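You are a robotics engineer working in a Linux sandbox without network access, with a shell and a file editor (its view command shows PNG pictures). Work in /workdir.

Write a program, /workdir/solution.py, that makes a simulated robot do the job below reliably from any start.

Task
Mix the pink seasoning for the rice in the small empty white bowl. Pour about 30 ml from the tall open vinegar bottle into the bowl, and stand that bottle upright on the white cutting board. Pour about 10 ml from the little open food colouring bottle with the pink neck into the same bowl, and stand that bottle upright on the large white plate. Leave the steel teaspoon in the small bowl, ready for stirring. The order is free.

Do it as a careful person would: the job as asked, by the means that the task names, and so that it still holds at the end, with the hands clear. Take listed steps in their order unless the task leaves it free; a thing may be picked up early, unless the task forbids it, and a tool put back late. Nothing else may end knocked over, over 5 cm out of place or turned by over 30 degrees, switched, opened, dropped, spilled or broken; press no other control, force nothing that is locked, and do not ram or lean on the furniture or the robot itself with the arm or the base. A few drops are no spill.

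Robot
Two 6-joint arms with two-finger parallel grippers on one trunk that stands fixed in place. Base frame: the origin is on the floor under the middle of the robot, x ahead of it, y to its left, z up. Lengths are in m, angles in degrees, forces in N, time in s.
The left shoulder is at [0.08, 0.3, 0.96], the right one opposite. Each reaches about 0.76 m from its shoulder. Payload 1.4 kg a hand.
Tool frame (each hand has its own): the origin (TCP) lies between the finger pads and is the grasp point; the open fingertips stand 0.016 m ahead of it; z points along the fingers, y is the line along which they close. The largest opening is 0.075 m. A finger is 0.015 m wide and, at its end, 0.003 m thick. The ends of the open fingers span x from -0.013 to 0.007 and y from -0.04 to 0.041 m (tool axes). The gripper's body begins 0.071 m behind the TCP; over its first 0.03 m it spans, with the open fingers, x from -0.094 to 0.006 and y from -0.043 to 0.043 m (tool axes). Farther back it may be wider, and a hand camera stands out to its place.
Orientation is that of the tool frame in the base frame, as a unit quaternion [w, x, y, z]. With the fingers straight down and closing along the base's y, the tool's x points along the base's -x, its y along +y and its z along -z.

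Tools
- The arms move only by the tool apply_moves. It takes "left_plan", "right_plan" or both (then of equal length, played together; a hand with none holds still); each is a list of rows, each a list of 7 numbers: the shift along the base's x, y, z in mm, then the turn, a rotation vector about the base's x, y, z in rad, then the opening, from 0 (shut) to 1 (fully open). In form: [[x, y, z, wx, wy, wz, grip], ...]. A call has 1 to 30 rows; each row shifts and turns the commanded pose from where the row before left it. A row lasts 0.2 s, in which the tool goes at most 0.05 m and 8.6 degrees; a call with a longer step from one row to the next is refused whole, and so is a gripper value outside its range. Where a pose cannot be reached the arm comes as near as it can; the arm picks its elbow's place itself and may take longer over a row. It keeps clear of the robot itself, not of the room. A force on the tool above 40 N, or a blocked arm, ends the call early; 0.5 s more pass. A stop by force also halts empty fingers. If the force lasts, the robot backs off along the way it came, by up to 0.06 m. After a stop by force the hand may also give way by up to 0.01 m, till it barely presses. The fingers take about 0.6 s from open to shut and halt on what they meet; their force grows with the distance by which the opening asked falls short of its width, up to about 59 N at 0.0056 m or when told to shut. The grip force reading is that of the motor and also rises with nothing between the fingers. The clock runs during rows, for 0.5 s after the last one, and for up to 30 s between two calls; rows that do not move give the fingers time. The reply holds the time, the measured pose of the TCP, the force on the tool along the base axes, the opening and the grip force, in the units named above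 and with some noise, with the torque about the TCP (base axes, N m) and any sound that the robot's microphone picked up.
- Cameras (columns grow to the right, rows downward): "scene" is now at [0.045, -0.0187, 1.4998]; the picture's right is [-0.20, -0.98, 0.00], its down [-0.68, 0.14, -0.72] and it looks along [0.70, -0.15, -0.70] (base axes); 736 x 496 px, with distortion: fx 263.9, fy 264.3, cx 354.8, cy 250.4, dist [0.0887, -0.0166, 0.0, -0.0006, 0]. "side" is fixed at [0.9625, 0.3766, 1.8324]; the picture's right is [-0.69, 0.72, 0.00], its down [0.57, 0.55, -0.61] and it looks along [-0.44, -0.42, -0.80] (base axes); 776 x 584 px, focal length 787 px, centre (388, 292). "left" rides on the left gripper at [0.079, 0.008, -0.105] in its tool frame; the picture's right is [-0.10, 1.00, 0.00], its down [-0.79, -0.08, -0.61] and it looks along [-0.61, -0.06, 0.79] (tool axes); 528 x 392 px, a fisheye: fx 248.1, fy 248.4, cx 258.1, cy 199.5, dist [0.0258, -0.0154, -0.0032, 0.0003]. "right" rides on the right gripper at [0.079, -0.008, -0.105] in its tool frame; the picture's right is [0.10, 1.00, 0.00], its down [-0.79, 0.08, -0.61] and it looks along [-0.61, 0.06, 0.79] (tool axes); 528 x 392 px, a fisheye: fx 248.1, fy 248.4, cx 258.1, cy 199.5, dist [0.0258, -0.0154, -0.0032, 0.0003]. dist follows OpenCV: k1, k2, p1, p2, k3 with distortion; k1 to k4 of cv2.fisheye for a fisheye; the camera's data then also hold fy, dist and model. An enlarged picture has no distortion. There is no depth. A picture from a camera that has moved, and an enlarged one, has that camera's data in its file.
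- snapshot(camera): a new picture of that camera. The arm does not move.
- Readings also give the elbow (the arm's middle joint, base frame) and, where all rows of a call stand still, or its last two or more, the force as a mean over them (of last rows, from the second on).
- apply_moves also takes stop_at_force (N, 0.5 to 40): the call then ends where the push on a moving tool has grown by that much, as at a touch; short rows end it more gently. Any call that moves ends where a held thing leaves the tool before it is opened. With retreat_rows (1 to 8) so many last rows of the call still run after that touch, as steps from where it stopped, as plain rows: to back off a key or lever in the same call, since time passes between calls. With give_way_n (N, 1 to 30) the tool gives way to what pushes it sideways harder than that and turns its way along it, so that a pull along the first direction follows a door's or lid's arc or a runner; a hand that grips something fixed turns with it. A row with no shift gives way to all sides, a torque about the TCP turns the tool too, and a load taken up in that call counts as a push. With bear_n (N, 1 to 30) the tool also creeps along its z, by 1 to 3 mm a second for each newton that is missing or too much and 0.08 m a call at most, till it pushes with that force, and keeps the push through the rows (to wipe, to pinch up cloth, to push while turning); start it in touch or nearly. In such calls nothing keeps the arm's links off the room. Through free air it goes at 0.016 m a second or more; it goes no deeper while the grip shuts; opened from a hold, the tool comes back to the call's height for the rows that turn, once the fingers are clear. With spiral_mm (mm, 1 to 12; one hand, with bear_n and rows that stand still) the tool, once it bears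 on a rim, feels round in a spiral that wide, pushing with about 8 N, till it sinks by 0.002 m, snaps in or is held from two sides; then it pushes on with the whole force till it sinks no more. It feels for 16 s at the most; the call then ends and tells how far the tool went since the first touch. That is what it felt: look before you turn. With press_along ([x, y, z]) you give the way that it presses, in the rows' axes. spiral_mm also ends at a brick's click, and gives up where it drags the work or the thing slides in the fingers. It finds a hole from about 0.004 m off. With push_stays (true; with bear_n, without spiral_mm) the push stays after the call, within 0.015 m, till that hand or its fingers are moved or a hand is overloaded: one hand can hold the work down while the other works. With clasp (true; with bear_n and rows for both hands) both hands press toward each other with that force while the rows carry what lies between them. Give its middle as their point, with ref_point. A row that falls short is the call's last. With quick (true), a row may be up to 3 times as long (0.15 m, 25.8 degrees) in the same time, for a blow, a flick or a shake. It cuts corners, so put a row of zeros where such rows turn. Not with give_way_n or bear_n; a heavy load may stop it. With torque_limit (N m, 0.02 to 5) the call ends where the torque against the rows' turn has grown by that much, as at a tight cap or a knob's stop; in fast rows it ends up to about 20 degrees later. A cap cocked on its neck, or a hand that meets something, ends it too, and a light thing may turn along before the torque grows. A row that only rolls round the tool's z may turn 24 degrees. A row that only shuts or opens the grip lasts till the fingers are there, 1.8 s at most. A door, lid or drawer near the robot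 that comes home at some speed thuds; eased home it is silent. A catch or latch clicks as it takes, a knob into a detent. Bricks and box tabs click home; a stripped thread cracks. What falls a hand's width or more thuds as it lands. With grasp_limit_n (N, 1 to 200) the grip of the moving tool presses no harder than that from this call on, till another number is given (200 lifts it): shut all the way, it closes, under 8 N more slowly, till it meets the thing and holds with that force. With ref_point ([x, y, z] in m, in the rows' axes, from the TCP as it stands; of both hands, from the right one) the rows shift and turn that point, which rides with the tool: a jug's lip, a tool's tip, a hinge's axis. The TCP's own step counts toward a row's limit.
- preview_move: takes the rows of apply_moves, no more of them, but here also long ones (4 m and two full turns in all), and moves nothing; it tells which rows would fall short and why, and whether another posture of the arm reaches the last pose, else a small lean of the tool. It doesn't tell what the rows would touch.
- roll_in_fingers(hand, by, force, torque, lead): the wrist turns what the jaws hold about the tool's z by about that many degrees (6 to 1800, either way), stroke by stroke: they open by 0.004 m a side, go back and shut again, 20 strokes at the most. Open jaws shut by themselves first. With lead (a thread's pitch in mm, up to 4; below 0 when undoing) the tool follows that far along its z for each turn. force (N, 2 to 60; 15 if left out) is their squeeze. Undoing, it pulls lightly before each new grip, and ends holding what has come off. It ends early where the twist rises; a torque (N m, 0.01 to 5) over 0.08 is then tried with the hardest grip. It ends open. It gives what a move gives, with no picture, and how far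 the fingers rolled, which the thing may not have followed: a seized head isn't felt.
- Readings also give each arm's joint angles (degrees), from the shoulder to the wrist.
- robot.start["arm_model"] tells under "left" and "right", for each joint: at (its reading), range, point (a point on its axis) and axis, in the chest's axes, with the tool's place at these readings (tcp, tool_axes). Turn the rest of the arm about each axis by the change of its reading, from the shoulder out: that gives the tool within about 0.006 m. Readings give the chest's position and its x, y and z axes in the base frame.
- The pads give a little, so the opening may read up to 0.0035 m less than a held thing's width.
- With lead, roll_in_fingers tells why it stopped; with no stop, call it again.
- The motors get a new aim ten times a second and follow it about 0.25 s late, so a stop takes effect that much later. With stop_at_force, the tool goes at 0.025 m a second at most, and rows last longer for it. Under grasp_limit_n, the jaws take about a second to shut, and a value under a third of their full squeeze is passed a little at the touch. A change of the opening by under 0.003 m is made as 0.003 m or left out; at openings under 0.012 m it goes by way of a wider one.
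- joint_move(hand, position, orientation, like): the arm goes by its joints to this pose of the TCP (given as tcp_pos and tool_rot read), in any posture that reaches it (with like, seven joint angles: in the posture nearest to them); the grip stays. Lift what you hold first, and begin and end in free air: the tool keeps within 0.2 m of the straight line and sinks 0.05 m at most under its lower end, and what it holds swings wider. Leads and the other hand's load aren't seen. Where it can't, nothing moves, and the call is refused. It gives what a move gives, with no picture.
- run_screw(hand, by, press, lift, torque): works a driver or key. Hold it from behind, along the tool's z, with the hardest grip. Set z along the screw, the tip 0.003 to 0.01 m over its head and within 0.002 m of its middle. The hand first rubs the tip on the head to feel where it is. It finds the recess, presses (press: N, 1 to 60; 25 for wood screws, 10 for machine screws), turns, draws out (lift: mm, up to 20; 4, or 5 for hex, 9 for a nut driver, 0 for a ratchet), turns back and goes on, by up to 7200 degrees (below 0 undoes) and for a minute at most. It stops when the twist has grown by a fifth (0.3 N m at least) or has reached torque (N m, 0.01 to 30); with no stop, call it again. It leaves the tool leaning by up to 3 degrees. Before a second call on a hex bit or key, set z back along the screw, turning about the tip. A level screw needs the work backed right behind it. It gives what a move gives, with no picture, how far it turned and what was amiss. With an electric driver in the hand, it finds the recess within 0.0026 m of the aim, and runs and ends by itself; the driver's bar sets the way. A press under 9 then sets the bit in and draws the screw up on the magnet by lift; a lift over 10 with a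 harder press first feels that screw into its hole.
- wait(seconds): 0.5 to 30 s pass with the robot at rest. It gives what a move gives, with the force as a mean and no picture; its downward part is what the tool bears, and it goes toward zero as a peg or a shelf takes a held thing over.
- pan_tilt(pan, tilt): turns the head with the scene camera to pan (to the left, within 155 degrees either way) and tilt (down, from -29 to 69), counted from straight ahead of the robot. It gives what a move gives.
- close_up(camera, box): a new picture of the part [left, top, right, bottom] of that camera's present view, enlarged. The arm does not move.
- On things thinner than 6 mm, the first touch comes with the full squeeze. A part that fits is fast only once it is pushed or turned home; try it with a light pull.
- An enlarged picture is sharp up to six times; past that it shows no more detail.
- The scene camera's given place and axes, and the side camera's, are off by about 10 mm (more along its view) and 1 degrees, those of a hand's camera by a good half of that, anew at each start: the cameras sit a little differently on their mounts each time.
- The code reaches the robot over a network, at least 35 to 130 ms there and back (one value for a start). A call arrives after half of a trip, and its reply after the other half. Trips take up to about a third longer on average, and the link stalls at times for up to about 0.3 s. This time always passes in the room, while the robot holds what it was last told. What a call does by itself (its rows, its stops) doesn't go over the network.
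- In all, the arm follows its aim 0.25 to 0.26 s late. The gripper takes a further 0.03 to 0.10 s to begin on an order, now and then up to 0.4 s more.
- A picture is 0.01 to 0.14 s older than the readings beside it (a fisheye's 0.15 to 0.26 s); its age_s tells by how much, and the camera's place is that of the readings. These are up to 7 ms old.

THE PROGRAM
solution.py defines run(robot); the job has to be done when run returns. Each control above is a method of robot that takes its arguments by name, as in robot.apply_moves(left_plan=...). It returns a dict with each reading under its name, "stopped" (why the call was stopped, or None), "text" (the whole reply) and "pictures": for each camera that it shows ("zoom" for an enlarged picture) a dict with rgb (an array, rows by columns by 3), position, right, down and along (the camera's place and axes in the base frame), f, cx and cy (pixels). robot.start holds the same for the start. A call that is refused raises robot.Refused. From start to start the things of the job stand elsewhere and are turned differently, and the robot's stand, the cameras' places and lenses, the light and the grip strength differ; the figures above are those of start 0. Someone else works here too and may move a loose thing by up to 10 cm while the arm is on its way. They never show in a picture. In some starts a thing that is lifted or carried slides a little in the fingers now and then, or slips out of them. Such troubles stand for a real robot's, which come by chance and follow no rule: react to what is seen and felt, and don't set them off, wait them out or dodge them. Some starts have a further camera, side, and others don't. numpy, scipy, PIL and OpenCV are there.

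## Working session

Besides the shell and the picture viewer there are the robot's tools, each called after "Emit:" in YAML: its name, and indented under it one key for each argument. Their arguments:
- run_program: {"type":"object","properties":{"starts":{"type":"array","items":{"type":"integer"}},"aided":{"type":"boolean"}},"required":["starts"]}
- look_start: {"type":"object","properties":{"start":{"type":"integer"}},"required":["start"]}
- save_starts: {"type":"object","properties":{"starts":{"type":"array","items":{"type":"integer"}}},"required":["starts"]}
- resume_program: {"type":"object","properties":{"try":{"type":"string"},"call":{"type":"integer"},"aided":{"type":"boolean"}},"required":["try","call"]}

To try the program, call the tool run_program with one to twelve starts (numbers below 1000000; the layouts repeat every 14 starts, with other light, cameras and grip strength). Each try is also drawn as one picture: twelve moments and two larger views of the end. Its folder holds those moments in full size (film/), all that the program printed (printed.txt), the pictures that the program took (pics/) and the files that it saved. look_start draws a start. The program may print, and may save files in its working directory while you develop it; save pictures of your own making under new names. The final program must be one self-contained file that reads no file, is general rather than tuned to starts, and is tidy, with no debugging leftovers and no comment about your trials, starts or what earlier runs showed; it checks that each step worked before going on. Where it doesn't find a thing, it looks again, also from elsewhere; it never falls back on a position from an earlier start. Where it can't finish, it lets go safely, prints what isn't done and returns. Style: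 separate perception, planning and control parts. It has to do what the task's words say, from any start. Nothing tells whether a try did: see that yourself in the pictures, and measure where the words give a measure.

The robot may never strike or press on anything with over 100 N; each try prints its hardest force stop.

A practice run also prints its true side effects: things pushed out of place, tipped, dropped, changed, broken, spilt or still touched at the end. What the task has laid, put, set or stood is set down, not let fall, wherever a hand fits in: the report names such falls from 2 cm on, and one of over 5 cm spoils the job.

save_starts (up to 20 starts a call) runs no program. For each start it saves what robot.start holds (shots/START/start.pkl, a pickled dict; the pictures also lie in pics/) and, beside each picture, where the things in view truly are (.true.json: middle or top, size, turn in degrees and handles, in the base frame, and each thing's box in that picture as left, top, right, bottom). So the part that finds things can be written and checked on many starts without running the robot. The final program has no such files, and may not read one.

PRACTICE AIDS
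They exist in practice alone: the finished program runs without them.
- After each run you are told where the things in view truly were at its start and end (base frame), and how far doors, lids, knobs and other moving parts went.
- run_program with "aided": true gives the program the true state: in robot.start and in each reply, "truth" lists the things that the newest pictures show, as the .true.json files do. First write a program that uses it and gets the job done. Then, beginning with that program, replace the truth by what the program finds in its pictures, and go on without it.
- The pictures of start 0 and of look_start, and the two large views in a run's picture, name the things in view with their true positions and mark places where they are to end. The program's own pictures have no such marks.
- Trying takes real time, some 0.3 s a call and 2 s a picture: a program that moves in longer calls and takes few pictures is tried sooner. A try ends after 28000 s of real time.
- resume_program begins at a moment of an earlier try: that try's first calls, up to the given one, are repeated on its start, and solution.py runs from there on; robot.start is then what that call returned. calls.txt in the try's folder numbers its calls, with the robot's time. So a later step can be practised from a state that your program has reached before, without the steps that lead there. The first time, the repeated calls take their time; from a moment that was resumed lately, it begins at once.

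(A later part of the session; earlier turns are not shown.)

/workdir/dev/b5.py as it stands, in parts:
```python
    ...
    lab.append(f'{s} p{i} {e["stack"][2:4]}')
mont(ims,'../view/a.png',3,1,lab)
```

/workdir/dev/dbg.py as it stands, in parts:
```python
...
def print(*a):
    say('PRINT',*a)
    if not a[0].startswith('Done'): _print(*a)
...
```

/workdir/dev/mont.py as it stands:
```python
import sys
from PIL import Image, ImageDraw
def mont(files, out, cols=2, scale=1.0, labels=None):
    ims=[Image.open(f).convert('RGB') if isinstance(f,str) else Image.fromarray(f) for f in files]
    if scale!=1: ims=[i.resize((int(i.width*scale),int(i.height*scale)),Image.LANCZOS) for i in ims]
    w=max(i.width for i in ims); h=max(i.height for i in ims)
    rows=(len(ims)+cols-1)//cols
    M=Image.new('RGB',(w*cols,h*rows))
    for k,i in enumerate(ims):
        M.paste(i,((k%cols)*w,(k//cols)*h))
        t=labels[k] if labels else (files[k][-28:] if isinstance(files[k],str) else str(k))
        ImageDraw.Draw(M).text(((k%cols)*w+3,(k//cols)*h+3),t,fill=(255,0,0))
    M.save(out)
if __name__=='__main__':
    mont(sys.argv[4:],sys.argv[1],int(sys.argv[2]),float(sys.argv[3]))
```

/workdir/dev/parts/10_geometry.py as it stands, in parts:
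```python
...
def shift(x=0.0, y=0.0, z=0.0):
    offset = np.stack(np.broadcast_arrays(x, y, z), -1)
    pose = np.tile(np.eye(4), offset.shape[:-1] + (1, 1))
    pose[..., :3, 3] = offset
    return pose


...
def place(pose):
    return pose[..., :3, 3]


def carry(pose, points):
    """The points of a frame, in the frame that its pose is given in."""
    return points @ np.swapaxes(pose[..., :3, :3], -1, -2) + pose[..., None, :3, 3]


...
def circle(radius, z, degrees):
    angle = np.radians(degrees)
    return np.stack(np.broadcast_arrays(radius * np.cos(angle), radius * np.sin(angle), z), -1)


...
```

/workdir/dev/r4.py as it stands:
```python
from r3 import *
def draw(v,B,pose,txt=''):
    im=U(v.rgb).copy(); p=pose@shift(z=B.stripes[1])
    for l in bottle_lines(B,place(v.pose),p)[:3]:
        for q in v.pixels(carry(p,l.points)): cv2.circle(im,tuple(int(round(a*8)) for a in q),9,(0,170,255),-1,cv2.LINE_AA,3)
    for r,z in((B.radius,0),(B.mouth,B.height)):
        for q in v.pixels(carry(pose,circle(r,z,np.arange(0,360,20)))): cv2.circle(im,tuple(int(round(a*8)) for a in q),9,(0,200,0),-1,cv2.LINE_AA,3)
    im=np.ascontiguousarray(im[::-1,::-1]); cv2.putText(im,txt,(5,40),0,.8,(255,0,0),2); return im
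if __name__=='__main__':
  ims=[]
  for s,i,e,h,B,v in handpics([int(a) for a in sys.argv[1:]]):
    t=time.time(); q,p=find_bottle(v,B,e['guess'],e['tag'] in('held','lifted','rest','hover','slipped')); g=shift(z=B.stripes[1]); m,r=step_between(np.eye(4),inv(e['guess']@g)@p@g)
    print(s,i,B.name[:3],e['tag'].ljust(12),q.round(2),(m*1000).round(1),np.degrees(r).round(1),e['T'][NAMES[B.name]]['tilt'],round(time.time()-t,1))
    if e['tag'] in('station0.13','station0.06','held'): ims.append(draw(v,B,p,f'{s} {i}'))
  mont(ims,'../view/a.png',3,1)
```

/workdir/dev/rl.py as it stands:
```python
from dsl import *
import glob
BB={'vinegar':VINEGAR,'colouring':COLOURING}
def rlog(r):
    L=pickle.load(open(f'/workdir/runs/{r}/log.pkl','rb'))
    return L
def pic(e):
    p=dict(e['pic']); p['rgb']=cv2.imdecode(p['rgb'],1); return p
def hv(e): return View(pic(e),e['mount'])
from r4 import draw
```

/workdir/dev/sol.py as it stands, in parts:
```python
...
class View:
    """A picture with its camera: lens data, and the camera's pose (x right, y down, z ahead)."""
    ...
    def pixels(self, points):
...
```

```bash
cd /workdir/dev; cat parts/50_job.py
```

```text
# ======================================================================================
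# The job
# ======================================================================================

MOST_TRIES, MOST_POURS = 8, 30


class Job:
    def __init__(self, robot):
        self.link = Link(robot)
        self.arms = {hand: Arm(self.link, hand) for hand in HANDS}
        self.cameras = {}
        self.scene = Scene(self.link)
        self.dosings = {name: Dosing(bottle) for name, bottle in BOTTLES.items()}
        self.finished, self.spoon_laid = set(), False

    def run(self):
        try:
            self.persist(self.get_ready)
            for bottle in (COLOURING, VINEGAR):
                self.persist(self.serve, bottle)
            self.persist(self.add_spoon)
        except GiveUp as reason:
            print(f"Giving up: {reason}")
            self.let_go_of_everything()
        self.report()

    def persist(self, step, *arguments):
        """Repeats a step until it finds its work done."""
        for _ in range(MOST_TRIES):
            try:
                if step(*arguments):
                    return
            except Setback as setback:
                print(f"Trying again: {setback}")
        raise GiveUp(f"{step.__name__} did not work")

    def report(self):
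        for name, bottle in BOTTLES.items():
            dosing = self.dosings[name]
            print(f"{'Done' if dosing.near_enough else 'NOT done'}: {dosing.poured:.1f} of {bottle.dose:.0f} ml {name} poured")
            print(f"{'Done' if name in self.finished else 'NOT done'}: {name} bottle on the {bottle.goal}")
        print(f"{'Done' if 'spoon' in self.finished else 'NOT done'}: spoon in the bowl")

    # ---- getting about and looking ----

    def planner(self, arm):
        return Planner(arm.hand, self.scene.for_hand(arm.hand), place(self.scene.wide.pose))

    def holder(self):
        return next((arm for arm in self.arms.values() if arm.load), None)

    def other(self, arm):
        return next(other for other in self.arms.values() if other is not arm)

    def go(self, arm, goal):
        corners = self.planner(arm).route(arm.aim, goal, max(arm.width(), 0.01), arm.load)
        arm.travel(corners, STEADY if arm.load else BRISK)

    def park(self):
        for arm in self.arms.values():
            if norm(place(arm.aim) - place(park_pose(arm.hand))) > 0.05:
                self.go(arm, park_pose(arm.hand))

    def get_ready(self):
        """Takes the hands out of the view, and calibrates their cameras on the fingertips."""
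        for hand, arm in self.arms.items():
            arm.move(shift(z=max(COUNTER + 0.115 - arm.aim[2, 3], 0)) @ arm.aim, BRISK)
            arm.travel(joints_for(hand, np.array([arm.aim, park_pose(hand)]))[0], BRISK)
        for hand, arm in self.arms.items():
            camera = self.cameras[hand] = HandCamera(self.link, arm)
            for aside in (0, 15, -15):
                arm.move(park_pose(hand) @ turn(X, aside))
                views, widths = [], []
                for width in (OPENING, 0.03):
                    arm.set_fingers(width)
                    self.link.wait(0.5)
                    views.append(camera.look_at_fingertips())
                    widths.append(arm.width())
                if camera.calibrate(views, widths):
                    break
        self.scene.turn_head(*HEAD_POSES[0])
        return True

    def survey(self, *needed):
        """Parks the arms and finds the things anew; the needed ones from elsewhere too, if it must."""
        self.park()
        held = self.holder().load.name if self.holder() else None
        names = [name for name in CLEAR if name != held]
        needed = [name for name in names if name in ("board", "plate", "bowl", *needed)]
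        unseen = self.scene.update(self.scene.overview(), names)
        missing = [name for name in needed if name in unseen]
        if missing:
            for head in (*HEAD_POSES[1:], HEAD_POSES[0]):
                self.scene.turn_head(*head)
                missing = missing and self.scene.update(self.scene.overview(), missing)
        if missing and not held and "board" in self.scene.things:
            missing = self.search_by_hand(missing)
        if missing:
            raise Setback(f"not found: {', '.join(missing)}")

    def search_by_hand(self, missing):
        for hand, arm in self.arms.items():
            for lookout in self.planner(arm).lookouts():
                if missing:
                    self.go(arm, lookout)
                    view = self.cameras[hand].room_view()[0]
                    view.pose = inv(self.scene.offset(hand)) @ view.pose
                    missing = self.scene.update(view, missing, area_round(lookout, 0.13))
            self.park()
        return missing

    # ---- bottles ----

    def serve(self, bottle):
        """Takes a bottle through one grip: pours its dose if that is still due, and stands it down."""
        self.survey(*BOTTLES)
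        dosing, arm = self.dosings[bottle.name], self.holder()
        if arm and arm.load.name != bottle.name:
            self.put(arm)
            return False
        self.scene.bowl_in_full_view()
        dosing.note(self.measure_pool(dosing))
        pours = not dosing.near_enough
        if not (arm or pours) and self.scene.support(self.scene.things[bottle.name])[0] == bottle.goal:
            self.finished.add(bottle.name)
            return True
        if not arm:
            planners = {hand: self.planner(arm) for hand, arm in self.arms.items()}
            errand = plan_errand(planners, bottle, pours)
            if not np.isfinite(errand.cost):
                return self.clear_away(VINEGAR if bottle is COLOURING else COLOURING, planners)
            arm = self.pick(errand)
            if pours and not errand.pours:
                self.put(arm, taker=self.other(arm))
                return False
        if pours:
            self.dose(arm, bottle, dosing)
        self.put(arm, taker=None if dosing.near_enough else arm)
        return False

    def clear_away(self, bottle, planners):
        """Stands a bottle that is in the way on its goal."""
        errand = plan_errand(planners, bottle, to_pour=False)
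        if not np.isfinite(errand.cost) or self.scene.support(self.scene.things[bottle.name])[0] == bottle.goal:
            raise Setback("no grip can be reached")
        self.put(self.pick(errand))
        return False

    def pick(self, errand):
        """Comes in on a bottle, correcting the aim by the hand's camera, and lifts it."""
        arm, load, stand = self.arms[errand.hand], errand.load, errand.stand
        bottle, camera = BOTTLES[load.name], self.cameras[errand.hand]
        arm.set_fingers(load.opening, grasp_limit_n=200)
        self.go(arm, load.tool_for(stand_off(stand, STATIONS[0])))
        try:
            for distance in STATIONS:
                arm.move(load.tool_for(stand_off(stand, distance)), STEADY if distance else GENTLE)
                arm.settle()
                stand = self.sight(arm, bottle, stand, first=distance == STATIONS[0])
            arm.move(load.tool_for(stand), GENTLE)
            load.hold = centred(inv(arm.pose()) @ stand, bottle)
            arm.set_fingers(0, grasp_limit_n=bottle.squeeze)
            self.link.wait(0.5)
            if abs(arm.width() - load.width) > 0.006:
                raise Setback(f"the fingers have missed the {bottle.name} bottle")
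            arm.load = load
            arm.bear(bottle.weight)
            arm.move(shift(z=HOVER) @ arm.aim, GENTLE)
            arm.settle()
            load.hold = camera.bottle(bottle, load.hold, held=True)
        except Setback:
            if self.still_holds(arm):
                arm.lower_to_touch(load.tool_for(stand))
                arm.unload()
            self.let_go(arm, load, stand)
            raise
        if not is_secure(load.hold, bottle):
            self.set_down(arm, stand)
            raise Setback(f"the {bottle.name} bottle has slid in the fingers")
        return arm

    def sight(self, arm, bottle, stand, first):
        """Where a standing bottle is for this hand. It also shows how the hand is truly turned."""
        seen = self.cameras[arm.hand].bottle(bottle, inv(arm.pose()) @ stand, False, 0.045 if first else 0.02)
        if not first and apart(arm.pose() @ seen, stand) > 0.018:
            raise Setback(f"the {bottle.name} bottle has been moved")
        arm.learn(place(seen), stand[2, 3], seen[:3, 2])
        found = shift(*place(arm.pose() @ seen)) @ turn(Z, heading(stand[:3, 0]))
        self.scene.agree(arm.hand, bottle.name, found)
        return found

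    @staticmethod
    def still_holds(arm):
        """Tells whether the load is still between the fingers, and forgets it if not."""
        if arm.load and arm.width() < (0.0008 if arm.load.name == "spoon" else 0.7 * arm.load.width):
            arm.load, arm.weight = None, 0.0
        return arm.load is not None

    def check_hold(self, arm):
        """Looks at how a bottle sits in the fingers. Tells whether it has slipped, and goes by the new hold."""
        load, bottle = arm.load, BOTTLES[arm.load.name]
        if not self.still_holds(arm):
            raise Setback(f"the {load.name} bottle has slipped out of the fingers")
        try:
            hold = self.cameras[arm.hand].bottle(bottle, load.hold, held=True)
        except Setback:
            load.secure = False
            return False
        slid, turned = slip_between(load.hold, hold)
        load.secure = is_secure(hold, bottle)
        if slid < 0.003 and turned < 1.2:
            return False
        load.hold = hold
        return True

    def dose(self, arm, bottle, dosing):
        """Pours in short goes and measures the pool after each. Ends early if it needs a new grip."""
        load, planner, pour = arm.load, self.planner(arm), None
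        for _ in range(MOST_POURS):
            if dosing.on_target or not load.secure:
                return
            if dosing.angles[arm.hand] > POUR_END + 5:
                raise GiveUp(f"no more {bottle.name} comes out")
            if pour and np.isfinite(planner.pour_cost(pour, load)):
                self.tip(arm, pour, dosing.angles[arm.hand])
                dosing.advance(arm.hand, dosing.note(self.measure_pool(dosing)))
            else:
                cost, pour = planner.pour(bottle, load)
                if not np.isfinite(cost):
                    return
                self.scene.check_unmoved("bowl")
                self.go(arm, load.tool_for(pour.pose(POUR_REST)))
                dosing.note(self.measure_pool(dosing))
                self.tip(arm, pour, POUR_READY)
                dosing.back_off(arm.hand, 3.5)
            if self.check_hold(arm):
                dosing.back_off(arm.hand, 0.7)

    @staticmethod
    def tip(arm, pour, angle):
        """Tips the bottle over the bowl to the angle for a moment, and back to rest."""
        def sweep(start, end, pace):
            return paced(lambda t: arm.load.tool_for(pour.pose(start + (end - start) * t)), pace)

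        try:
            arm.follow(np.concatenate([sweep(POUR_REST, angle - 5, (0.08, 14)), sweep(angle - 5, angle, (0.03, 5))]))
            arm.trim()
        finally:
            arm.follow(sweep(min(tilt(arm.aim @ arm.load.hold), angle), POUR_REST, (0.10, 20)))

    def measure_pool(self, dosing):
        """The bowl's content. After a change or a doubtful look, it lets the liquid settle and looks again."""
        known = (dosing.before or 0) + dosing.poured
        for look in range(4):
            volume = self.scene.pool()
            if volume is not None and (abs(volume - known) < 1 or look and volume > 0.7 * known - 6):
                return volume
            self.link.wait(1.5)
        raise Setback("the pool in the bowl is not in clear view")

    def put(self, arm, taker=None):
        """Stands the bottle on its goal, or on the counter for an arm to take it up again."""
        load, planner = arm.load, self.planner(arm)
        bottle = BOTTLES[load.name]
        for next_arm in (taker, None if taker else self.other(arm)):
            cost, stand = (planner.put_for(self.planner(next_arm), bottle, load) if next_arm
                           else planner.put(bottle, load))
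            if np.isfinite(cost):
                break
        else:
            raise Setback(f"no place for the {bottle.name} bottle can be reached")
        self.go(arm, load.tool_for(shift(z=HOVER) @ stand))
        arm.settle()
        if not next_arm:
            self.scene.check_unmoved(bottle.goal)
        if self.check_hold(arm):
            return self.put(arm, taker)
        self.set_down(arm, stand)

    def set_down(self, arm, stand):
        """Lowers the bottle until it stands, and lets go only if it is upright."""
        load = arm.load
        for _ in range(3):
            if not arm.lower_to_touch(load.tool_for(stand)):
                raise Setback(f"the {load.name} bottle meets no ground")
            arm.unload()
            self.check_hold(arm)
            if tilt(arm.pose() @ load.hold) < 6:
                break
            arm.move(load.tool_for(shift(z=0.01) @ stand), GENTLE, weight=BOTTLES[load.name].weight)
            arm.settle()
        self.scene.things[load.name] = inv(self.scene.offset(arm.hand)) @ stand
        self.let_go(arm, load, stand)

    @staticmethod
    def let_go(arm, load, stand):
        """Opens the fingers and draws the hand back from a standing bottle."""
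        arm.load = None
        arm.set_fingers(load.opening, grasp_limit_n=200)
        away = place(stand_off(stand, STATIONS[0])) - place(stand)
        still_to_go = 1 - min(apart(arm.aim, load.tool_for(stand)) / norm(away[:2]), 1)
        arm.move(shift(*away * still_to_go) @ arm.aim, weight=0.0)

    # ---- spoon ----

    def add_spoon(self):
        arm = self.holder()
        self.survey()
        if not (arm and self.still_holds(arm)):
            if self.spoon_laid and self.scene.spoon_in_bowl():
                self.finished.add("spoon")
                return True
            self.survey("spoon")
            arm = self.take_spoon()
        self.lay_spoon(arm)
        return False

    def take_spoon(self):
        options = [(*self.planner(arm).take_spoon(), arm) for arm in self.arms.values()]
        cost, load, arm = min(options, key=lambda option: option[0])
        if not np.isfinite(cost):
            raise Setback("no grip on the spoon can be reached")
        spoon = self.planner(arm).things["spoon"]
        arm.set_fingers(load.opening, grasp_limit_n=200)
        self.go(arm, shift(z=SPOON_HOVER) @ load.tool_for(spoon))
        try:
            for _ in range(2):  # the first touch tells the counter's height, which sharpens the second look
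                arm.move(shift(z=SPOON_HOVER) @ load.tool_for(spoon))
                arm.settle()
                spoon = self.cameras[arm.hand].spoon(spoon)
                self.scene.agree(arm.hand, "spoon", spoon)
                arm.move(shift(z=0.03) @ load.tool_for(spoon))
                arm.settle()
                if not arm.lower_to_touch(load.tool_for(spoon)):
                    raise Setback("the fingertips meet no counter")
                tips = place(shift(-0.003, np.array([-0.5, 0.5]) * arm.width(), 0.016))
                lowest = tips[carry(arm.pose(), tips)[:, 2].argmin()]
                if abs(carry(arm.pose(), lowest[None])[0, 2] - COUNTER) > 0.03:
                    raise Setback("the fingertips have met something else than the counter")
                arm.learn(lowest, COUNTER)
            arm.set_fingers(0)
            self.link.wait(0.5)
            load.hold, arm.load = inv(arm.pose()) @ spoon, load
        finally:
            arm.move(shift(z=SPOON_HOVER) @ load.tool_for(spoon), GENTLE)
        if not self.still_holds(arm):
            raise Setback("the fingers have missed the spoon")
        return arm

    def lay_spoon(self, arm):
        load = arm.load
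        cost, pose = self.planner(arm).lay(load)
        if not np.isfinite(cost):
            raise Setback("the bowl cannot be reached with the spoon")
        self.go(arm, shift(z=SPOON_HOVER) @ load.tool_for(pose))
        arm.settle()
        self.scene.check_unmoved("bowl")
        if not self.still_holds(arm):
            raise Setback("the spoon has slipped out of the fingers")
        arm.move(shift(z=0.02) @ load.tool_for(pose))
        arm.settle()
        arm.move(shift(z=-0.002) @ load.tool_for(pose), GENTLE)
        arm.load, self.spoon_laid = None, True
        self.scene.things["spoon"] = inv(self.scene.offset(arm.hand)) @ pose
        arm.set_fingers(0.024)
        arm.move(shift(z=SPOON_HOVER) @ arm.aim, GENTLE)

    # ---- when the job cannot be finished ----

    def let_go_of_everything(self):
        for _ in range(3):
            try:
                arm = self.holder()
                if arm and self.still_holds(arm):
                    (self.lay_spoon if arm.load.name == "spoon" else self.put)(arm)
                return self.park()
            except Setback as setback:
                print(f"While letting go: {setback}")


def run(robot):
    Job(robot).run()
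```

```bash
cd /workdir/dev; cat parts/30_planning.py
```

```text
# ======================================================================================
# Planning
# ======================================================================================

HEADINGS = np.arange(-180, 180, 7.5)
APPROACH_SLOPE = 32          # the hand comes down on a bottle this steeply
STATIONS = (0.13, 0.11, 0.06, 0.0)  # where it stops and looks on the way in
HOVER = 0.03                 # a held bottle starts and ends its travel this high
POUR_REST, POUR_READY = 60, 70  # tilts of a bottle: drawn back, and with the lip in its place
POUR_FIRST, POUR_END = 82, 95   # tilts between which a part-filled bottle begins to run
EXTRA_CARRY = 2.0            # cost of standing a bottle down and taking it up once more
SPOON_HOVER = 0.06


@dataclass
class Load:
    """A thing in the hand, with its pose in the tool frame."""
    name: str
    hold: np.ndarray
    width: float
    opening: float  # how far the fingers open to take or leave it
    cost: float = 0.0
    secure: bool = True

    def tool_for(self, pose):
        return pose @ inv(self.hold)


@dataclass
class Pour:
    """A way to tip a bottle about its lip. Its fields may be arrays of candidates."""
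    bottle: Bottle
    bowl: np.ndarray
    toward: float   # heading of the mouth
    twist: float    # 0 with the hand on top of the bottle
    above: float    # height of the lip over the rim
    dx: float       # the lip's offset from the middle of the bowl
    dy: float
    aside: tuple = (0, 0, 0)  # how far it draws back between pours

    def lip(self):
        return (shift(*place(self.bowl)) @ shift(self.dx, self.dy) @ turn(Z, self.toward)
                @ shift(-0.004, 0, BOWL_RIM + self.above))

    def pose(self, angle):
        lift = self.bottle.height * np.maximum(np.cos(np.radians(angle)) - 0.17, 0)
        back = np.clip((POUR_READY - angle) / (POUR_READY - POUR_REST), 0, 1)
        return (shift(*(back * part for part in self.aside)) @ self.lip() @ shift(z=lift) @ turn(Y, angle)
                @ shift(-self.bottle.mouth, 0, -self.bottle.height) @ turn(Z, self.twist))


def bottle_loads(bottle):
    return [Load(bottle.name, inv(shift(beyond, 0, height) @ turn(Y, pitch) @ LEVEL_TOOL),
                 2 * bottle.radius, min(2 * bottle.radius + 0.028, OPENING), cost)
            for beyond, height, pitch, cost in bottle.grips]


def centred(hold, bottle):
    """The pose that a bottle takes when the fingers shut on it."""
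    middle = hold @ shift(z=bottle.stripes[1])
    axis = middle[:3, 2]
    return stepped(middle, [0, -middle[1, 3], 0], np.cross(axis, axis * [1, 0, 1])) @ shift(z=-bottle.stripes[1])


def slip_between(a, b):
    """How far a thing has slid (m) and turned (degrees) in the fingers from one hold to another."""
    return norm(place(inv(a)) - place(inv(b))), tilt(inv(a) @ b)


def is_secure(hold, bottle):
    """Tells whether the fingers are well round the bottle, neither at its edge nor too deep."""
    beyond, _, height = place(inv(hold))
    pitch = tilt(hold) - 90
    return (-0.014 < beyond < 0.017 and abs(height - bottle.grips[0][1]) < 0.016 + 0.05 * bottle.height
            and abs(pitch - bottle.grips[0][2]) < 20)


def stand_off(stand, distance):
    """The frame of a standing bottle, drawn back along the way that the hand comes in."""
    slope = np.radians(APPROACH_SLOPE)
    return stand @ shift(-np.cos(slope) * distance, 0, np.sin(slope) * distance)


def park_pose(hand):
    outward = turn(Z, 60 if hand == "left" else -60)
    return shift(*SHOULDER[hand]) @ outward @ shift(0.38, 0, 0.22) @ turn(Y, 12) @ LEVEL_TOOL


def cheapest(cost):
    index = np.unravel_index(np.argmin(cost), cost.shape)
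    return cost[index], index


class Planner:
    """Chooses poses and routes for one hand among the things, whose poses it is given."""

    def __init__(self, hand, things, eye):
        self.hand, self.things, self.eye = hand, things, eye

    def without(self, *names):
        return Planner(self.hand, {k: v for k, v in self.things.items() if k not in names}, self.eye)

    # ---- costs ----

    def arm_balls(self, joints, opening):
        parts = (FOREARM_BALLS, WRIST_BALLS, hand_balls(opening))
        centres = [carry(pose, balls[:, :3]) for pose, balls in zip(links(self.hand, joints), parts)]
        return np.concatenate(centres, -2), np.concatenate(parts)[:, 3]

    def gap_to_things(self, centres, radii):
        x, y, z = np.moveaxis(centres.astype(np.float32), -1, 0)
        gap = np.full(x.shape, np.inf, np.float32)
        for name in self.things.keys() & BULK.keys():
            for along, height, ring, thickness in BULK[name]:
                cx, cy, cz = place(self.things[name] @ shift(along, 0, height)).tolist()
                out = np.sqrt((x - cx) ** 2 + (y - cy) ** 2) - ring
                np.minimum(gap, np.sqrt(out ** 2 + (z - cz) ** 2) - thickness, out=gap)
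        return (gap - radii).min(-1)

    def gap_to_counter(self, centres, radii):
        ground = COUNTER + BOARD_TOP * on_board(self.things["board"], centres, -0.01)
        return (centres[..., 2] - ground - radii).min(-1)

    @staticmethod
    def load_balls(load, tools):
        balls = np.array([(x, 0, z, thickness) for x, z, _, thickness in BULK[load.name]])
        return carry(tools @ load.hold, balls[:, :3]), balls[:, 3]

    @staticmethod
    def tightness(gap, scale, least=0.0):
        return np.where(gap > least, 3 * np.exp(-np.maximum(gap, 0) / scale), np.inf)

    def cost(self, tools, opening, load=None, low_tips=False):
        """Cost of ways (..., step, 4, 4): it grows near obstacles and joint limits."""
        joints, room = joints_for(self.hand, tools)
        cost = self.tightness(room.min(-1), 7, least=2)
        able = np.isfinite(cost)
        if able.any():
            centres, radii = self.arm_balls(joints[able], opening)
            gap = self.gap_to_things(centres, radii)
            if load:
                gap = np.minimum(gap, self.gap_to_things(*self.load_balls(load, tools[able])))
            solid = radii > (0.0085 if low_tips else 0)
            under = self.gap_to_counter(centres[..., solid, :], radii[solid])
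            cost[able] += (self.tightness(gap.min(-1), 0.012, least=0.002)
                           + self.tightness(under.min(-1), 0.006))
        return cost

    # ---- bottles ----

    def stands(self, load, spots):
        """Poses (spot, heading) in which the hand takes or leaves a bottle, and their costs."""
        stands = shift(*np.transpose(spots))[:, None] @ turn(Z, HEADINGS)
        free = self.without(load.name)
        way_in = stand_off(stands[..., None, :, :], np.array([0, 0.03, 0.06, 0.095, STATIONS[0]]))
        way_up = shift(z=HOVER) @ stands[..., None, :, :]
        cost = free.cost(load.tool_for(np.concatenate([way_in, way_up], -3)), load.opening)
        aslant = (HEADINGS - heading(spots - SHOULDER[self.hand])[:, None] + 180) % 360 - 180
        return stands, cost + 0.3 * (aslant / 60) ** 2

    def pick(self, load):
        stands, cost = self.stands(load, place(self.things[load.name])[None])
        cost, index = cheapest(cost)
        return cost + load.cost, stands[index]

    def goal_spots(self, bottle):
        """Spots on the bottle's board or plate, and what each costs for being off the middle."""
        if bottle.goal == "board":
            x, y = grid(np.arange(-0.07, 0.071, 0.014), np.arange(-0.1, 0.101, 0.025))
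            spare, top = BOARD_SIZE[0] / 2 - np.abs(x) - bottle.radius - 0.015, BOARD_TOP
        else:
            x, y = grid(*[np.arange(-0.024, 0.025, 0.008)] * 2)
            spare, top = PLATE_FLAT - np.hypot(x, y) - bottle.radius, PLATE_TOP
        spots = carry(self.things[bottle.goal], np.stack([x, y, top + 0 * x], -1))
        cost = self.tightness(spare, 0.012, least=0.015) + (np.hypot(x, y) / 0.12) ** 2
        return spots[np.isfinite(cost)], cost[np.isfinite(cost)]

    def put(self, bottle, load):
        spots, edge = self.goal_spots(bottle)
        stands, cost = self.stands(load, spots)
        crowd = self.without(bottle.name, bottle.goal).gap_to_things(spots[:, None], bottle.radius)
        cost, index = cheapest(cost + (edge + self.tightness(crowd, 0.012, least=0.015))[:, None])
        return cost, stands[index]

    def put_for(self, other, bottle, load):
        """A free spot on the counter from which the other planner's hand can take the bottle up."""
        x, y = grid(np.arange(0.43, 0.65, 0.03), np.arange(-0.2, 0.3, 0.03))
        spots = np.stack([x, y, COUNTER + 0 * x], -1)
        gap = self.without(bottle.name).gap_to_things(spots[:, None] + [0, 0, 0.01], bottle.radius)
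        free = (gap > 0.025) & ~on_board(self.things["board"], spots, -bottle.radius - 0.02)
        for name, radius in (("plate", PLATE_RADIUS), ("bowl", BOWL_RADIUS)):
            free &= apart(shift(x, y), self.things[name]) > radius + bottle.radius + 0.025
        if not free.any():
            return np.inf, None
        stands, cost = self.stands(load, spots[free])
        onward = other.stands(bottle_loads(bottle)[0], spots[free])[1].min(-1)
        cost, index = cheapest(cost + onward[:, None])
        return cost, stands[index]

    def pour_cost(self, pour, load):
        angles = np.array([POUR_REST, 65, POUR_READY, 80, 88, POUR_END])
        return self.without(load.name).cost(load.tool_for(pour.pose(angles)), load.width, load)

    def pour(self, bottle, load):
        """A pour that keeps the hand off the bowl and the stream, and the pool in sight."""
        toward, twist, above, nearer = grid(HEADINGS, np.arange(-70, 71, 10),
                                            (0.03, 0.038, 0.046, 0.056), (0, 0.015))
        dx, dy, _ = circle(nearer, 0, heading(SHOULDER[self.hand] - place(self.things["bowl"]))).T
        choices = toward, twist, above, dx, dy
        pours = Pour(bottle, self.things["bowl"], *(values[:, None] for values in choices))
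        cost = self.pour_cost(pours, load)
        able = np.flatnonzero(np.isfinite(cost))
        cost[able] += self.tightness(self.gap_to_stream(bottle, load, twist[able]), 0.004, least=0.006)
        cost[able] += self.pool_hidden(load.tool_for(pours.pose(POUR_REST)[able, 0]), load) ** 2
        cost += 40 * (above - 0.03) + 50 * nearer + (twist / 70) ** 4
        cost, index = cheapest(cost)
        pour = Pour(bottle, self.things["bowl"], *(values[index] for values in choices))
        return cost, replace(pour, aside=self.drawn_back(pour, load))

    @staticmethod
    def gap_to_stream(bottle, load, twist):
        """How far beside the stream the edge of the lower finger passes the bottle's mouth."""
        edge = carry(inv(load.hold), FINGER_EDGE)
        beyond_axis = np.interp(bottle.height, edge[:, 2], edge[:, 0])
        angle = np.radians(np.abs(twist))
        return bottle.radius * np.cos(angle) - beyond_axis * np.sin(angle)

    def drawn_back(self, pour, load):
        """How far the bottle draws back between pours, to leave the pool in full view."""
        asides = np.array(grid(*[np.arange(-0.06, 0.061, 0.015)] * 2, (0, 0.02, 0.04)))
        pours = replace(pour, aside=asides[..., None])
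        cost = self.pour_cost(pours, load) + 200 * (asides ** 2).sum(0)
        cost += 6 * self.pool_hidden(load.tool_for(pours.pose(POUR_REST)[:, 0]), load)
        return asides[:, np.argmin(cost)]

    def pool_hidden(self, tools, load):
        """The part of the pool's edge that arm and bottle hide from the scene camera."""
        arm = self.arm_balls(joints_for(self.hand, tools)[0], load.width)
        held = self.load_balls(load, tools)
        centres, radii = np.concatenate([arm[0], held[0]], -2), np.concatenate([arm[1], held[1]])
        bowl = place(self.things["bowl"])
        sights = bowl + circle(0.038, 0.017, heading(bowl - self.eye) + np.arange(-110, 111, 10)) - self.eye
        offsets = centres - self.eye
        along = offsets @ (sights / norm(sights, axis=-1, keepdims=True)).T
        aside = (offsets ** 2).sum(-1, keepdims=True) - along ** 2
        return (aside < (radii[:, None] + 0.004) ** 2).any(-2).mean(-1)

    # ---- spoon ----

    def lay(self, load):
        """The spoon's pose in the bowl: scoop on the floor, handle just over the rim."""
        toward, slope, roll = grid(HEADINGS, (41, 46, 52, 58), np.arange(-45, 46, 15))
        poses = (shift(*place(self.things["bowl"])) @ turn(Z, toward) @ shift(-0.014, 0, BOWL_FLOOR + 0.004)
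                 @ turn(Y, -slope) @ turn(X, roll) @ shift(z=-0.008))
        tools = load.tool_for(shift(z=np.array([0, 0.03, SPOON_HOVER])) @ poses[:, None])
        cost = self.without("spoon").cost(tools, 0.02) + (slope - 40) * 0.04 + (roll / 40) ** 2
        cost, index = cheapest(cost)
        return cost, poses[index]

    def take_spoon(self):
        """A grip on the handle, fingertips on the counter, with which the spoon can be laid."""
        options = []
        for along, toward, pitch in zip(*grid((0.072, 0.095, 0.112), (0, 180), np.arange(46, 111, 8))):
            lean = np.arange(-30, 31, 6)
            grips = (shift(along) @ turn(X, lean) @ turn(Z, toward) @ turn(Y, pitch) @ LEVEL_TOOL
                     @ shift(z=-0.016))
            tools = shift(z=np.array([0, 0.03, SPOON_HOVER])) @ (self.things["spoon"] @ grips)[:, None]
            for opening, narrow in ((0.036, 0), (0.024, 1.5)):
                cost, index = cheapest(self.without("spoon").cost(tools, opening, low_tips=True) + (lean / 12) ** 2)
                cost += narrow + ((pitch - 80) / 50) ** 2 + ((along - 0.095) / 0.018) ** 2
                options.append((cost, Load("spoon", inv(grips[index]), 0.008, opening)))
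        best = np.inf, None
        for cost, load in sorted(options, key=lambda option: option[0]):
            if cost < best[0]:
                best = min(best, (cost + self.lay(load)[0], load), key=lambda option: option[0])
        return best

    def lookouts(self):
        """Poses from which the hand's camera looks down on the counter, the easiest first."""
        x, y = grid((0.46, 0.58), np.arange(-0.3, 0.31, 0.15))
        toward, pitch, height = grid(HEADINGS, (75, 90), (0.12, 0.17))
        tools = (shift(x, y, COUNTER)[:, None] @ turn(Z, toward) @ shift(0.03, 0, height)
                 @ turn(Y, pitch) @ LEVEL_TOOL)
        cost = self.cost(tools[:, :, None], OPENING)
        return [tools[k, cost[k].argmin()] for k in np.argsort(cost.min(1)) if cost[k].min() < 2]

    # ---- travel ----

    def route(self, start, goal, opening, load=None):
        """Joint angles from start to goal, by way of poses above, nearer the shoulder or beside them."""
        for asides in (((0,), (0,)), ((0,), (-0.1, 0.1)), ((-0.1, 0.1), (0,)), ((-0.1, 0.1), (-0.1, 0.1))):
            cost, corners = self.best_route((start, goal), asides, opening, load)
            if np.isfinite(cost):
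                return corners
        raise Setback(f"no free way for the {self.hand} arm")

    def best_route(self, poses, asides, opening, load):
        ends, vias = [], []
        for end, aside in zip(poses, asides):
            back, aside, up = grid((0, 0.08, 0.16), aside, (0, 0.04, 0.08, 0.13, 0.19))
            detours = carry(turn(Z, heading(place(end) - SHOULDER[self.hand])), place(shift(-back, aside, up)))
            joints, room = joints_for(self.hand, np.concatenate([[end], shift(*detours.T) @ end]))
            ends.append(joints[0])
            vias.append(joints[room > min(room[0], 3) - 1e-6])
        first, second = grid(range(len(vias[0])), range(len(vias[1])))
        corners = np.stack(np.broadcast_arrays(ends[0], vias[0][first], vias[1][second], ends[1]), 1)
        legs = [corners[:, [k]] + (corners[:, [k + 1]] - corners[:, [k]]) * np.linspace(0, 1, count)[:, None]
                for k, count in enumerate((6, 24, 6))]
        joints = np.concatenate(legs, 1)
        free = self.without(load.name) if load else self
        centres, radii = free.arm_balls(joints, opening)
        tools = links(self.hand, joints)[2]
        gap = np.minimum(free.gap_to_things(centres, radii), free.gap_to_counter(centres, radii))
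        cost = np.abs(np.diff(corners, axis=1)).max(-1).sum(-1) / 100
        if load:
            held = self.load_balls(load, tools)
            gap = np.minimum(gap, np.minimum(free.gap_to_things(*held), free.gap_to_counter(*held)))
            cost += np.maximum(tilt(tools @ load.hold).max(-1) - POUR_REST - 5, 0) * 0.3 * (load.name in BOTTLES)
        least = min(gap[0, 0], gap[0, -1], 0.008) - 0.004
        cost += 3 * self.tightness(gap.min(-1), 0.015, least) + 6 * np.exp(-np.maximum(gap, 0) / 0.02).mean(-1)
        cost, index = cheapest(cost)
        return cost, corners[index]


@dataclass
class Errand:
    """One grip on a bottle: which hand takes it, how, and whether that hand is to pour."""
    cost: float
    hand: str
    load: Load
    stand: np.ndarray
    pours: bool


def plan_errand(planners, bottle, to_pour):
    """The next grip on a bottle. Where one hand cannot do all, it passes the bottle on."""
    options = []
    for hand, planner in planners.items():
        for load in bottle_loads(bottle):
            rest = min(planner.put(bottle, load)[0], 2 * EXTRA_CARRY if to_pour else np.inf)
            rest += planner.pour(bottle, load)[0] if to_pour else 0
            options.append((hand, load, *planner.pick(load), rest))
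    errands = []
    for hand, load, cost, stand, rest in options:
        passed_on = 2 * EXTRA_CARRY + min(option[-1] for option in options if option[0] != hand)
        errands.append(Errand(cost + min(rest, passed_on), hand, load, stand, to_pour and rest <= passed_on))
    return min(errands, key=lambda errand: errand.cost)


class Dosing:
    """Keeps count of what a bottle has given, and chooses the tilt of each short pour."""

    def __init__(self, bottle):
        self.bottle, self.before, self.poured = bottle, None, 0.0
        self.angles = dict.fromkeys(HANDS, POUR_FIRST)  # the hands do not feel a tilt alike

    @property
    def on_target(self):
        return self.poured > 0.93 * self.bottle.dose

    @property
    def near_enough(self):
        """Too little is missing to take the bottle up again."""
        return self.poured > 0.85 * self.bottle.dose

    def note(self, volume):
        """Takes in the bowl's content, and gives how much it has gained."""
        self.before = volume if self.before is None else self.before
        gain, self.poured = volume - self.before - self.poured, volume - self.before
        return max(gain, 0)

    def advance(self, hand, gain):
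        """Sets the next tilt from what the last pour has yielded."""
        bottle = self.bottle
        wanted = np.clip(0.7 * (bottle.dose - self.poured), 0.14 * bottle.dose, 0.3 * bottle.dose)
        self.angles[hand] += (gain + (wanted - gain) / bottle.drains) / bottle.per_degree

    def back_off(self, hand, degrees):
        """The tilt is no longer sure by this much."""
        self.angles[hand] = max(self.angles[hand] - degrees, POUR_FIRST)
```

```bash
cd /workdir/dev; grep -n -A200 'put w \[0.0586, 0.07' ../runs/024_start39/dbg.txt | cut -c1-260 | head -70; tail -5 ../runs/024_start39/dbg.txt | cut -c1-200
```

```text
175:320 [198 p85] put w [0.0586, 0.075]
176-324 [201 p87] find_spoon 0.60 [0.398 0.038 0.9  ] -72 None
177-324 [201 p87] update unseen [] boa[0.776 0.074] pla[0.535 0.318] bow[0.537 0.056] vin[ 0.443 -0.169] col[0.546 0.321] pin[0.611 0.423] yel[ 0.499 -0.299] spo[0.376 0.105]
178-324 [202 p88] refit_outline bowl 0.94 [-5. -1.  6.] [ 0.4 -0.6 -0. ]
179-324 [203 p89] refit_outline bowl 0.95 [-0.  0.  0.] [ 0. -0.  0.]
180-324 [203 p89] pool_volume 38.727783321012645
181-324 [203 p89] plan_errand left 1.05 False [0.005 0.    0.094]
182-340 [209 p90] find_bottle vin False 1.00 [13. 13. -2.] [-0.5 -0.8  0. ] None
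183-340 [209 p90] agree left [13.  5.  0.] rise 12 skew [0. 0. 0.] [-0.8 -4.1  1.2]
184-342 [211 p91] find_bottle vin False 1.00 [2. 2. 3.] [-0.5 -0.8  0. ] None
185-342 [211 p91] agree left [15.  5.  0.] rise 11 skew [0. 0. 0.] [-0.9 -3.3  1.6]
186-344 [213 p92] find_bottle vin False 1.00 [-1.  0. -2.] [ 0.2  0.4 -0. ] None
187-344 [213 p92] agree left [15.  6.  0.] rise 13 skew [0. 0. 0.] [-0.8 -3.8  1.4]
188-349 [216 p93] find_bottle vin False 0.96 [-1. -0. -0.] [-0.4  0.3 -0. ] None
189-349 [216 p93] agree left [14.  7.  0.] rise 13 skew [0. 0. 0.] [-1.  -4.   1.8]
190-358 [223 p94] find_bottle vin True 0.92 [-0. -0. -0.] [ 0.2 -0.1 -0. ] None
191-358 [223 p94] pick w [0.0564, 0.075]
192-367 [227 p95] refit_outline board 0.89 [ 1. -1. -1.] [ 0.3 -0.1 -0. ]
193-367 [228 p96] find_bottle vin True 0.92 [-0. -0.  0.] [ 0.3 -0.3  0. ] None
194-371 [231 p96] lower_to_touch True [ 4. -1.  1.]
195-373 [233 p97] find_bottle vin True 0.92 [-0. -0. -0.] [0.4 0.  0. ] None
196-377 [235 p97] put w [0.075, 0.075]
197-382 [238 p99] find_spoon 0.61 [0.398 0.038 0.9  ] -72 None
198-382 [238 p99] update unseen [] boa[0.776 0.074] pla[0.535 0.318] bow[0.537 0.056] vin[0.741 0.144] col[0.546 0.321] pin[0.615 0.427] yel[ 0.499 -0.299] spo[0.376 0.105]
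199-382 [239 p100] refit_outline bowl 0.95 [-5. -2.  6.] [ 0.6 -0.4  0. ]
200-382 [240 p101] refit_outline bowl 0.96 [ 0.  0. -0.] [-0. -0.  0.]
201-382 [240 p101] pool_volume 39.48063276452557
202-382 [242 p103] find_spoon 0.61 [0.398 0.038 0.9  ] -72 None
203-382 [242 p103] update unseen [] boa[0.776 0.074] pla[0.535 0.318] bow[0.537 0.056] vin[0.741 0.144] col[0.545 0.321] pin[0.613 0.425] yel[ 0.499 -0.297] spo[0.376 0.105]
204-382 [244 p105] find_spoon 0.60 [0.398 0.038 0.9  ] -72 None
205-382 [244 p105] update unseen [] boa[0.776 0.074] pla[0.535 0.318] bow[0.537 0.056] vin[0.741 0.144] col[0.546 0.322] pin[0.611 0.423] yel[ 0.499 -0.299] spo[0.376 0.105]
206-382 [244 p105] take_spoon left 1.71 (array([0.09 , 0.   , 0.015]), 0.036)
207-382 [244 p105] take_spoon right 3.06 (array([ 0.094, -0.002,  0.016]), 0.036)
208-410 [250 p106] find_spoon 0.58 [0.399 0.029 0.9  ] -66 None
209-410 [250 p106] agree left [ -6. -12.   0.] rise 13 skew [0. 0. 0.] [-1.  -4.   1.8]
210-413 [252 p106] lower_to_touch True [ 0. -2. 12.]
211-416 [255 p107] find_spoon 0.28 [0.399 0.029 0.9  ] -68 None
212-417 PRINT Trying again: the spoon is not where it was
213-423 [259 p109] find_spoon 0.60 [0.398 0.038 0.9  ] -72 None
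214-423 [259 p109] update unseen [] boa[0.776 0.074] pla[0.535 0.318] bow[0.537 0.056] vin[0.741 0.144] col[0.546 0.322] pin[0.613 0.425] yel[ 0.499 -0.301] spo[0.376 0.105]
215-423 [261 p111] find_spoon 0.60 [0.398 0.038 0.9  ] -72 None
216-423 [261 p111] update unseen [] boa[0.776 0.074] pla[0.535 0.318] bow[0.537 0.056] vin[0.741 0.144] col[0.546 0.322] pin[0.611 0.425] yel[ 0.499 -0.299] spo[0.376 0.105]
217-423 [261 p111] take_spoon left 1.67 (array([0.09 , 0.   , 0.015]), 0.036)
218-423 [261 p111] take_spoon right 3.06 (array([ 0.094, -0.002,  0.016]), 0.036)
219-444 [266 p112] find_spoon 0.31 [ 0.419 -0.009  0.9  ] -62 None
220-445 PRINT Trying again: the spoon is not where it was
221-451 [270 p114] find_spoon 0.61 [0.398 0.038 0.9  ] -72 None
222-451 [270 p114] update unseen [] boa[0.776 0.074] pla[0.535 0.318] bow[0.536 0.056] vin[0.741 0.144] col[0.546 0.322] pin[0.615 0.427] yel[ 0.499 -0.299] spo[0.376 0.105]
223-451 [272 p116] find_spoon 0.60 [0.398 0.038 0.9  ] -72 None
224-451 [272 p116] update unseen [] boa[0.776 0.074] pla[0.535 0.318] bow[0.536 0.056] vin[0.741 0.144] col[0.545 0.321] pin[0.613 0.425] yel[ 0.499 -0.299] spo[0.376 0.105]
225-451 [272 p116] take_spoon left 1.67 (array([0.09 , 0.   , 0.015]), 0.036)
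226-451 [272 p116] take_spoon right 3.06 (array([ 0.094, -0.002,  0.016]), 0.036)
227-471 [276 p117] find_spoon 0.32 [ 0.418 -0.008  0.9  ] -62 None
228-471 [276 p117] agree left [  9. -51.   0.] rise -0 skew [0. 0. 0.] [-1.  -4.   1.8]
229-476 [280 p117] lower_to_touch True [ 2. -2. -1.]
230-480 [284 p118] find_spoon 0.13 [ 0.453 -0.048  0.9  ] -48 None
231-481 PRINT Trying again: the spoon is not where it was
232-483 REACH , approached as far as the arm can: row 3 (row 3: joint 4 at its end (1 is at the shoulder); short by 0.011 m and 0.0 degrees) rig
233-483 RESUME did not reach its aim aim-pose [ 259. -454. -427.] [95.5 31.4 80.6] aimq [ 60. -24. 111.  15.   0.  -0.] time: 482.6
234-left_tcp_pos: [0.407, -0.0064, 1.0161]
235-left_tool_rot: [0.134, 0.498, 0.853, -0.084]
236-left_force: [-3.6, 2.5, -2.1]
237-left_moment: [-0.05, -0.02, 0.0]
238-left_width: 0.036
239-left_gripper_force: 0.1
240-left_joint angles: [40.8, 44.9, 0.0, 32.6, 85.5, 83.4, -18.8]
241-left_elbow: [0.2161, 0.1648, 1.1471]
242-left hand out of reach, approached as far as the arm can: row 3 (row 3: joint 4 at its end (1 is at the shoulder); short by 0.011 m and 0.0 degrees)
243-right_tcp_pos: [0.2476, -0.6307, 1.1897]
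244-right_tool_rot: [0.576, 0.384, 0.649, -0.314]
599 PRINT Done: 9.4 of 10 ml colouring poured
599 PRINT Done: colouring bottle on the plate
599 PRINT Done: 30.2 of 30 ml vinegar poured
599 PRINT Done: vinegar bottle on the board
599 PRINT NOT done: spoon in the bowl
```

```bash
cd /workdir/dev; sed -n 233,420p ../runs/024_start39/dbg.txt | grep -v 'update unseen\|^left_\|^right_\|^chest\|^head' | cut -c1-220 | head -90; cat dsl.py | head -40
```

```text
483 RESUME did not reach its aim aim-pose [ 259. -454. -427.] [95.5 31.4 80.6] aimq [ 60. -24. 111.  15.   0.  -0.] time: 482.6
left hand out of reach, approached as far as the arm can: row 3 (row 3: joint 4 at its end (1 is at the shoulder); short by 0.011 m and 0.0 degrees)
left joints allow a turn about the tool's z of: [100.0, -140.0]
483 PRINT Trying again: the left arm did not reach its aim
488 [289 p120] find_spoon 0.60 [0.398 0.038 0.9  ] -72 None
488 [291 p122] find_spoon 0.59 [0.398 0.038 0.9  ] -72 None
488 [291 p122] take_spoon left 2.15 (array([ 0.09 , -0.002,  0.015]), 0.036)
488 [291 p122] take_spoon right 3.06 (array([ 0.094, -0.002,  0.016]), 0.036)
509 [297 p123] find_spoon 0.15 [ 0.442 -0.053  0.9  ] -62 None
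510 PRINT Trying again: the spoon is not where it was
516 [301 p125] find_spoon 0.61 [0.398 0.038 0.9  ] -72 None
516 [303 p127] find_spoon 0.60 [0.398 0.038 0.9  ] -72 None
516 [303 p127] take_spoon left 2.15 (array([ 0.09 , -0.002,  0.015]), 0.036)
516 [303 p127] take_spoon right 3.06 (array([ 0.094, -0.002,  0.016]), 0.036)
539 [309 p128] find_spoon 0.13 [ 0.442 -0.053  0.9  ] -62 None
540 PRINT Trying again: the spoon is not where it was
546 [313 p130] find_spoon 0.60 [0.398 0.038 0.9  ] -72 None
546 [315 p132] find_spoon 0.60 [0.398 0.038 0.9  ] -72 None
546 [315 p132] take_spoon left 2.15 (array([ 0.09 , -0.002,  0.015]), 0.036)
546 [315 p132] take_spoon right 3.06 (array([ 0.094, -0.002,  0.016]), 0.036)
566 [319 p133] find_spoon 0.15 [ 0.44  -0.053  0.9  ] -62 None
567 PRINT Trying again: the spoon is not where it was
572 [323 p135] find_spoon 0.61 [0.398 0.038 0.9  ] -72 None
572 [325 p137] find_spoon 0.60 [0.398 0.038 0.9  ] -72 None
572 [325 p137] take_spoon left 2.15 (array([ 0.09 , -0.002,  0.015]), 0.036)
572 [325 p137] take_spoon right 3.06 (array([ 0.094, -0.002,  0.016]), 0.036)
592 [330 p138] find_spoon 0.13 [ 0.442 -0.053  0.9  ] -62 None
593 PRINT Trying again: the spoon is not where it was
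593 PRINT Giving up: add_spoon did not work
599 PRINT Done: 9.4 of 10 ml colouring poured
599 PRINT Done: colouring bottle on the plate
599 PRINT Done: 30.2 of 30 ml vinegar poured
599 PRINT Done: vinegar bottle on the board
599 PRINT NOT done: spoon in the bowl
import pickle,numpy as np,build,cv2,sys,time,functools
from mont import mont
np.set_printoptions(precision=3,suppress=True,linewidth=190)
S=build.load(); globals().update({k:v for k,v in vars(S).items() if not k.startswith('__')})
exec(open('/workdir/dev/ds.py').read().split('def run(')[0])
def log(s): return pickle.load(open(f'/workdir/runs/{"012" if s<2 else "013"}_start{s}/log.pkl','rb'))
def P(e): return list(e['pics'].values())[0]
def reading(e,h):
    w,x,y,z=e['state'][h+'_tool_rot']; p=shift(*e['state'][h+'_tcp_pos']); p[:3,:3]=Rotation.from_quat([x,y,z,w]).as_matrix(); return p
def U(a): return np.clip(a,0,255).astype(np.uint8)
```

```bash
cd /workdir/dev; cat > c1.py <<'E'
from rl import *
import sys
L=rlog(sys.argv[1]); ims=[]
for i,e in enumerate(L):
    if 'pose' in e and 'room_view' in e['stack'] and 'spoon' in e['stack']:
        v=View(pic(e),e['pose']); im=np.ascontiguousarray(v.rgb.astype(np.uint8))
        s,p=e['res']
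        for q in v.pixels(carry(p,place(shift(np.array([0,.044,.14]),0,0.006)))): cv2.circle(im,tuple(int(x) for x in q),3,(255,0,0),1)
        cv2.putText(im,f'{i} {s:.2f}',(5,20),0,.7,(255,255,0),2)
        ims.append(im)
print(len(ims))
ims=ims[:6]
while len(ims)%3: ims.append(ims[0]*0)
cv2.imwrite('../view/a.png',np.vstack([np.hstack(ims[k:k+3]) for k in range(0,len(ims),3)])[...,::-1])
E
python3 c1.py 024_start39
```

```text
9
```

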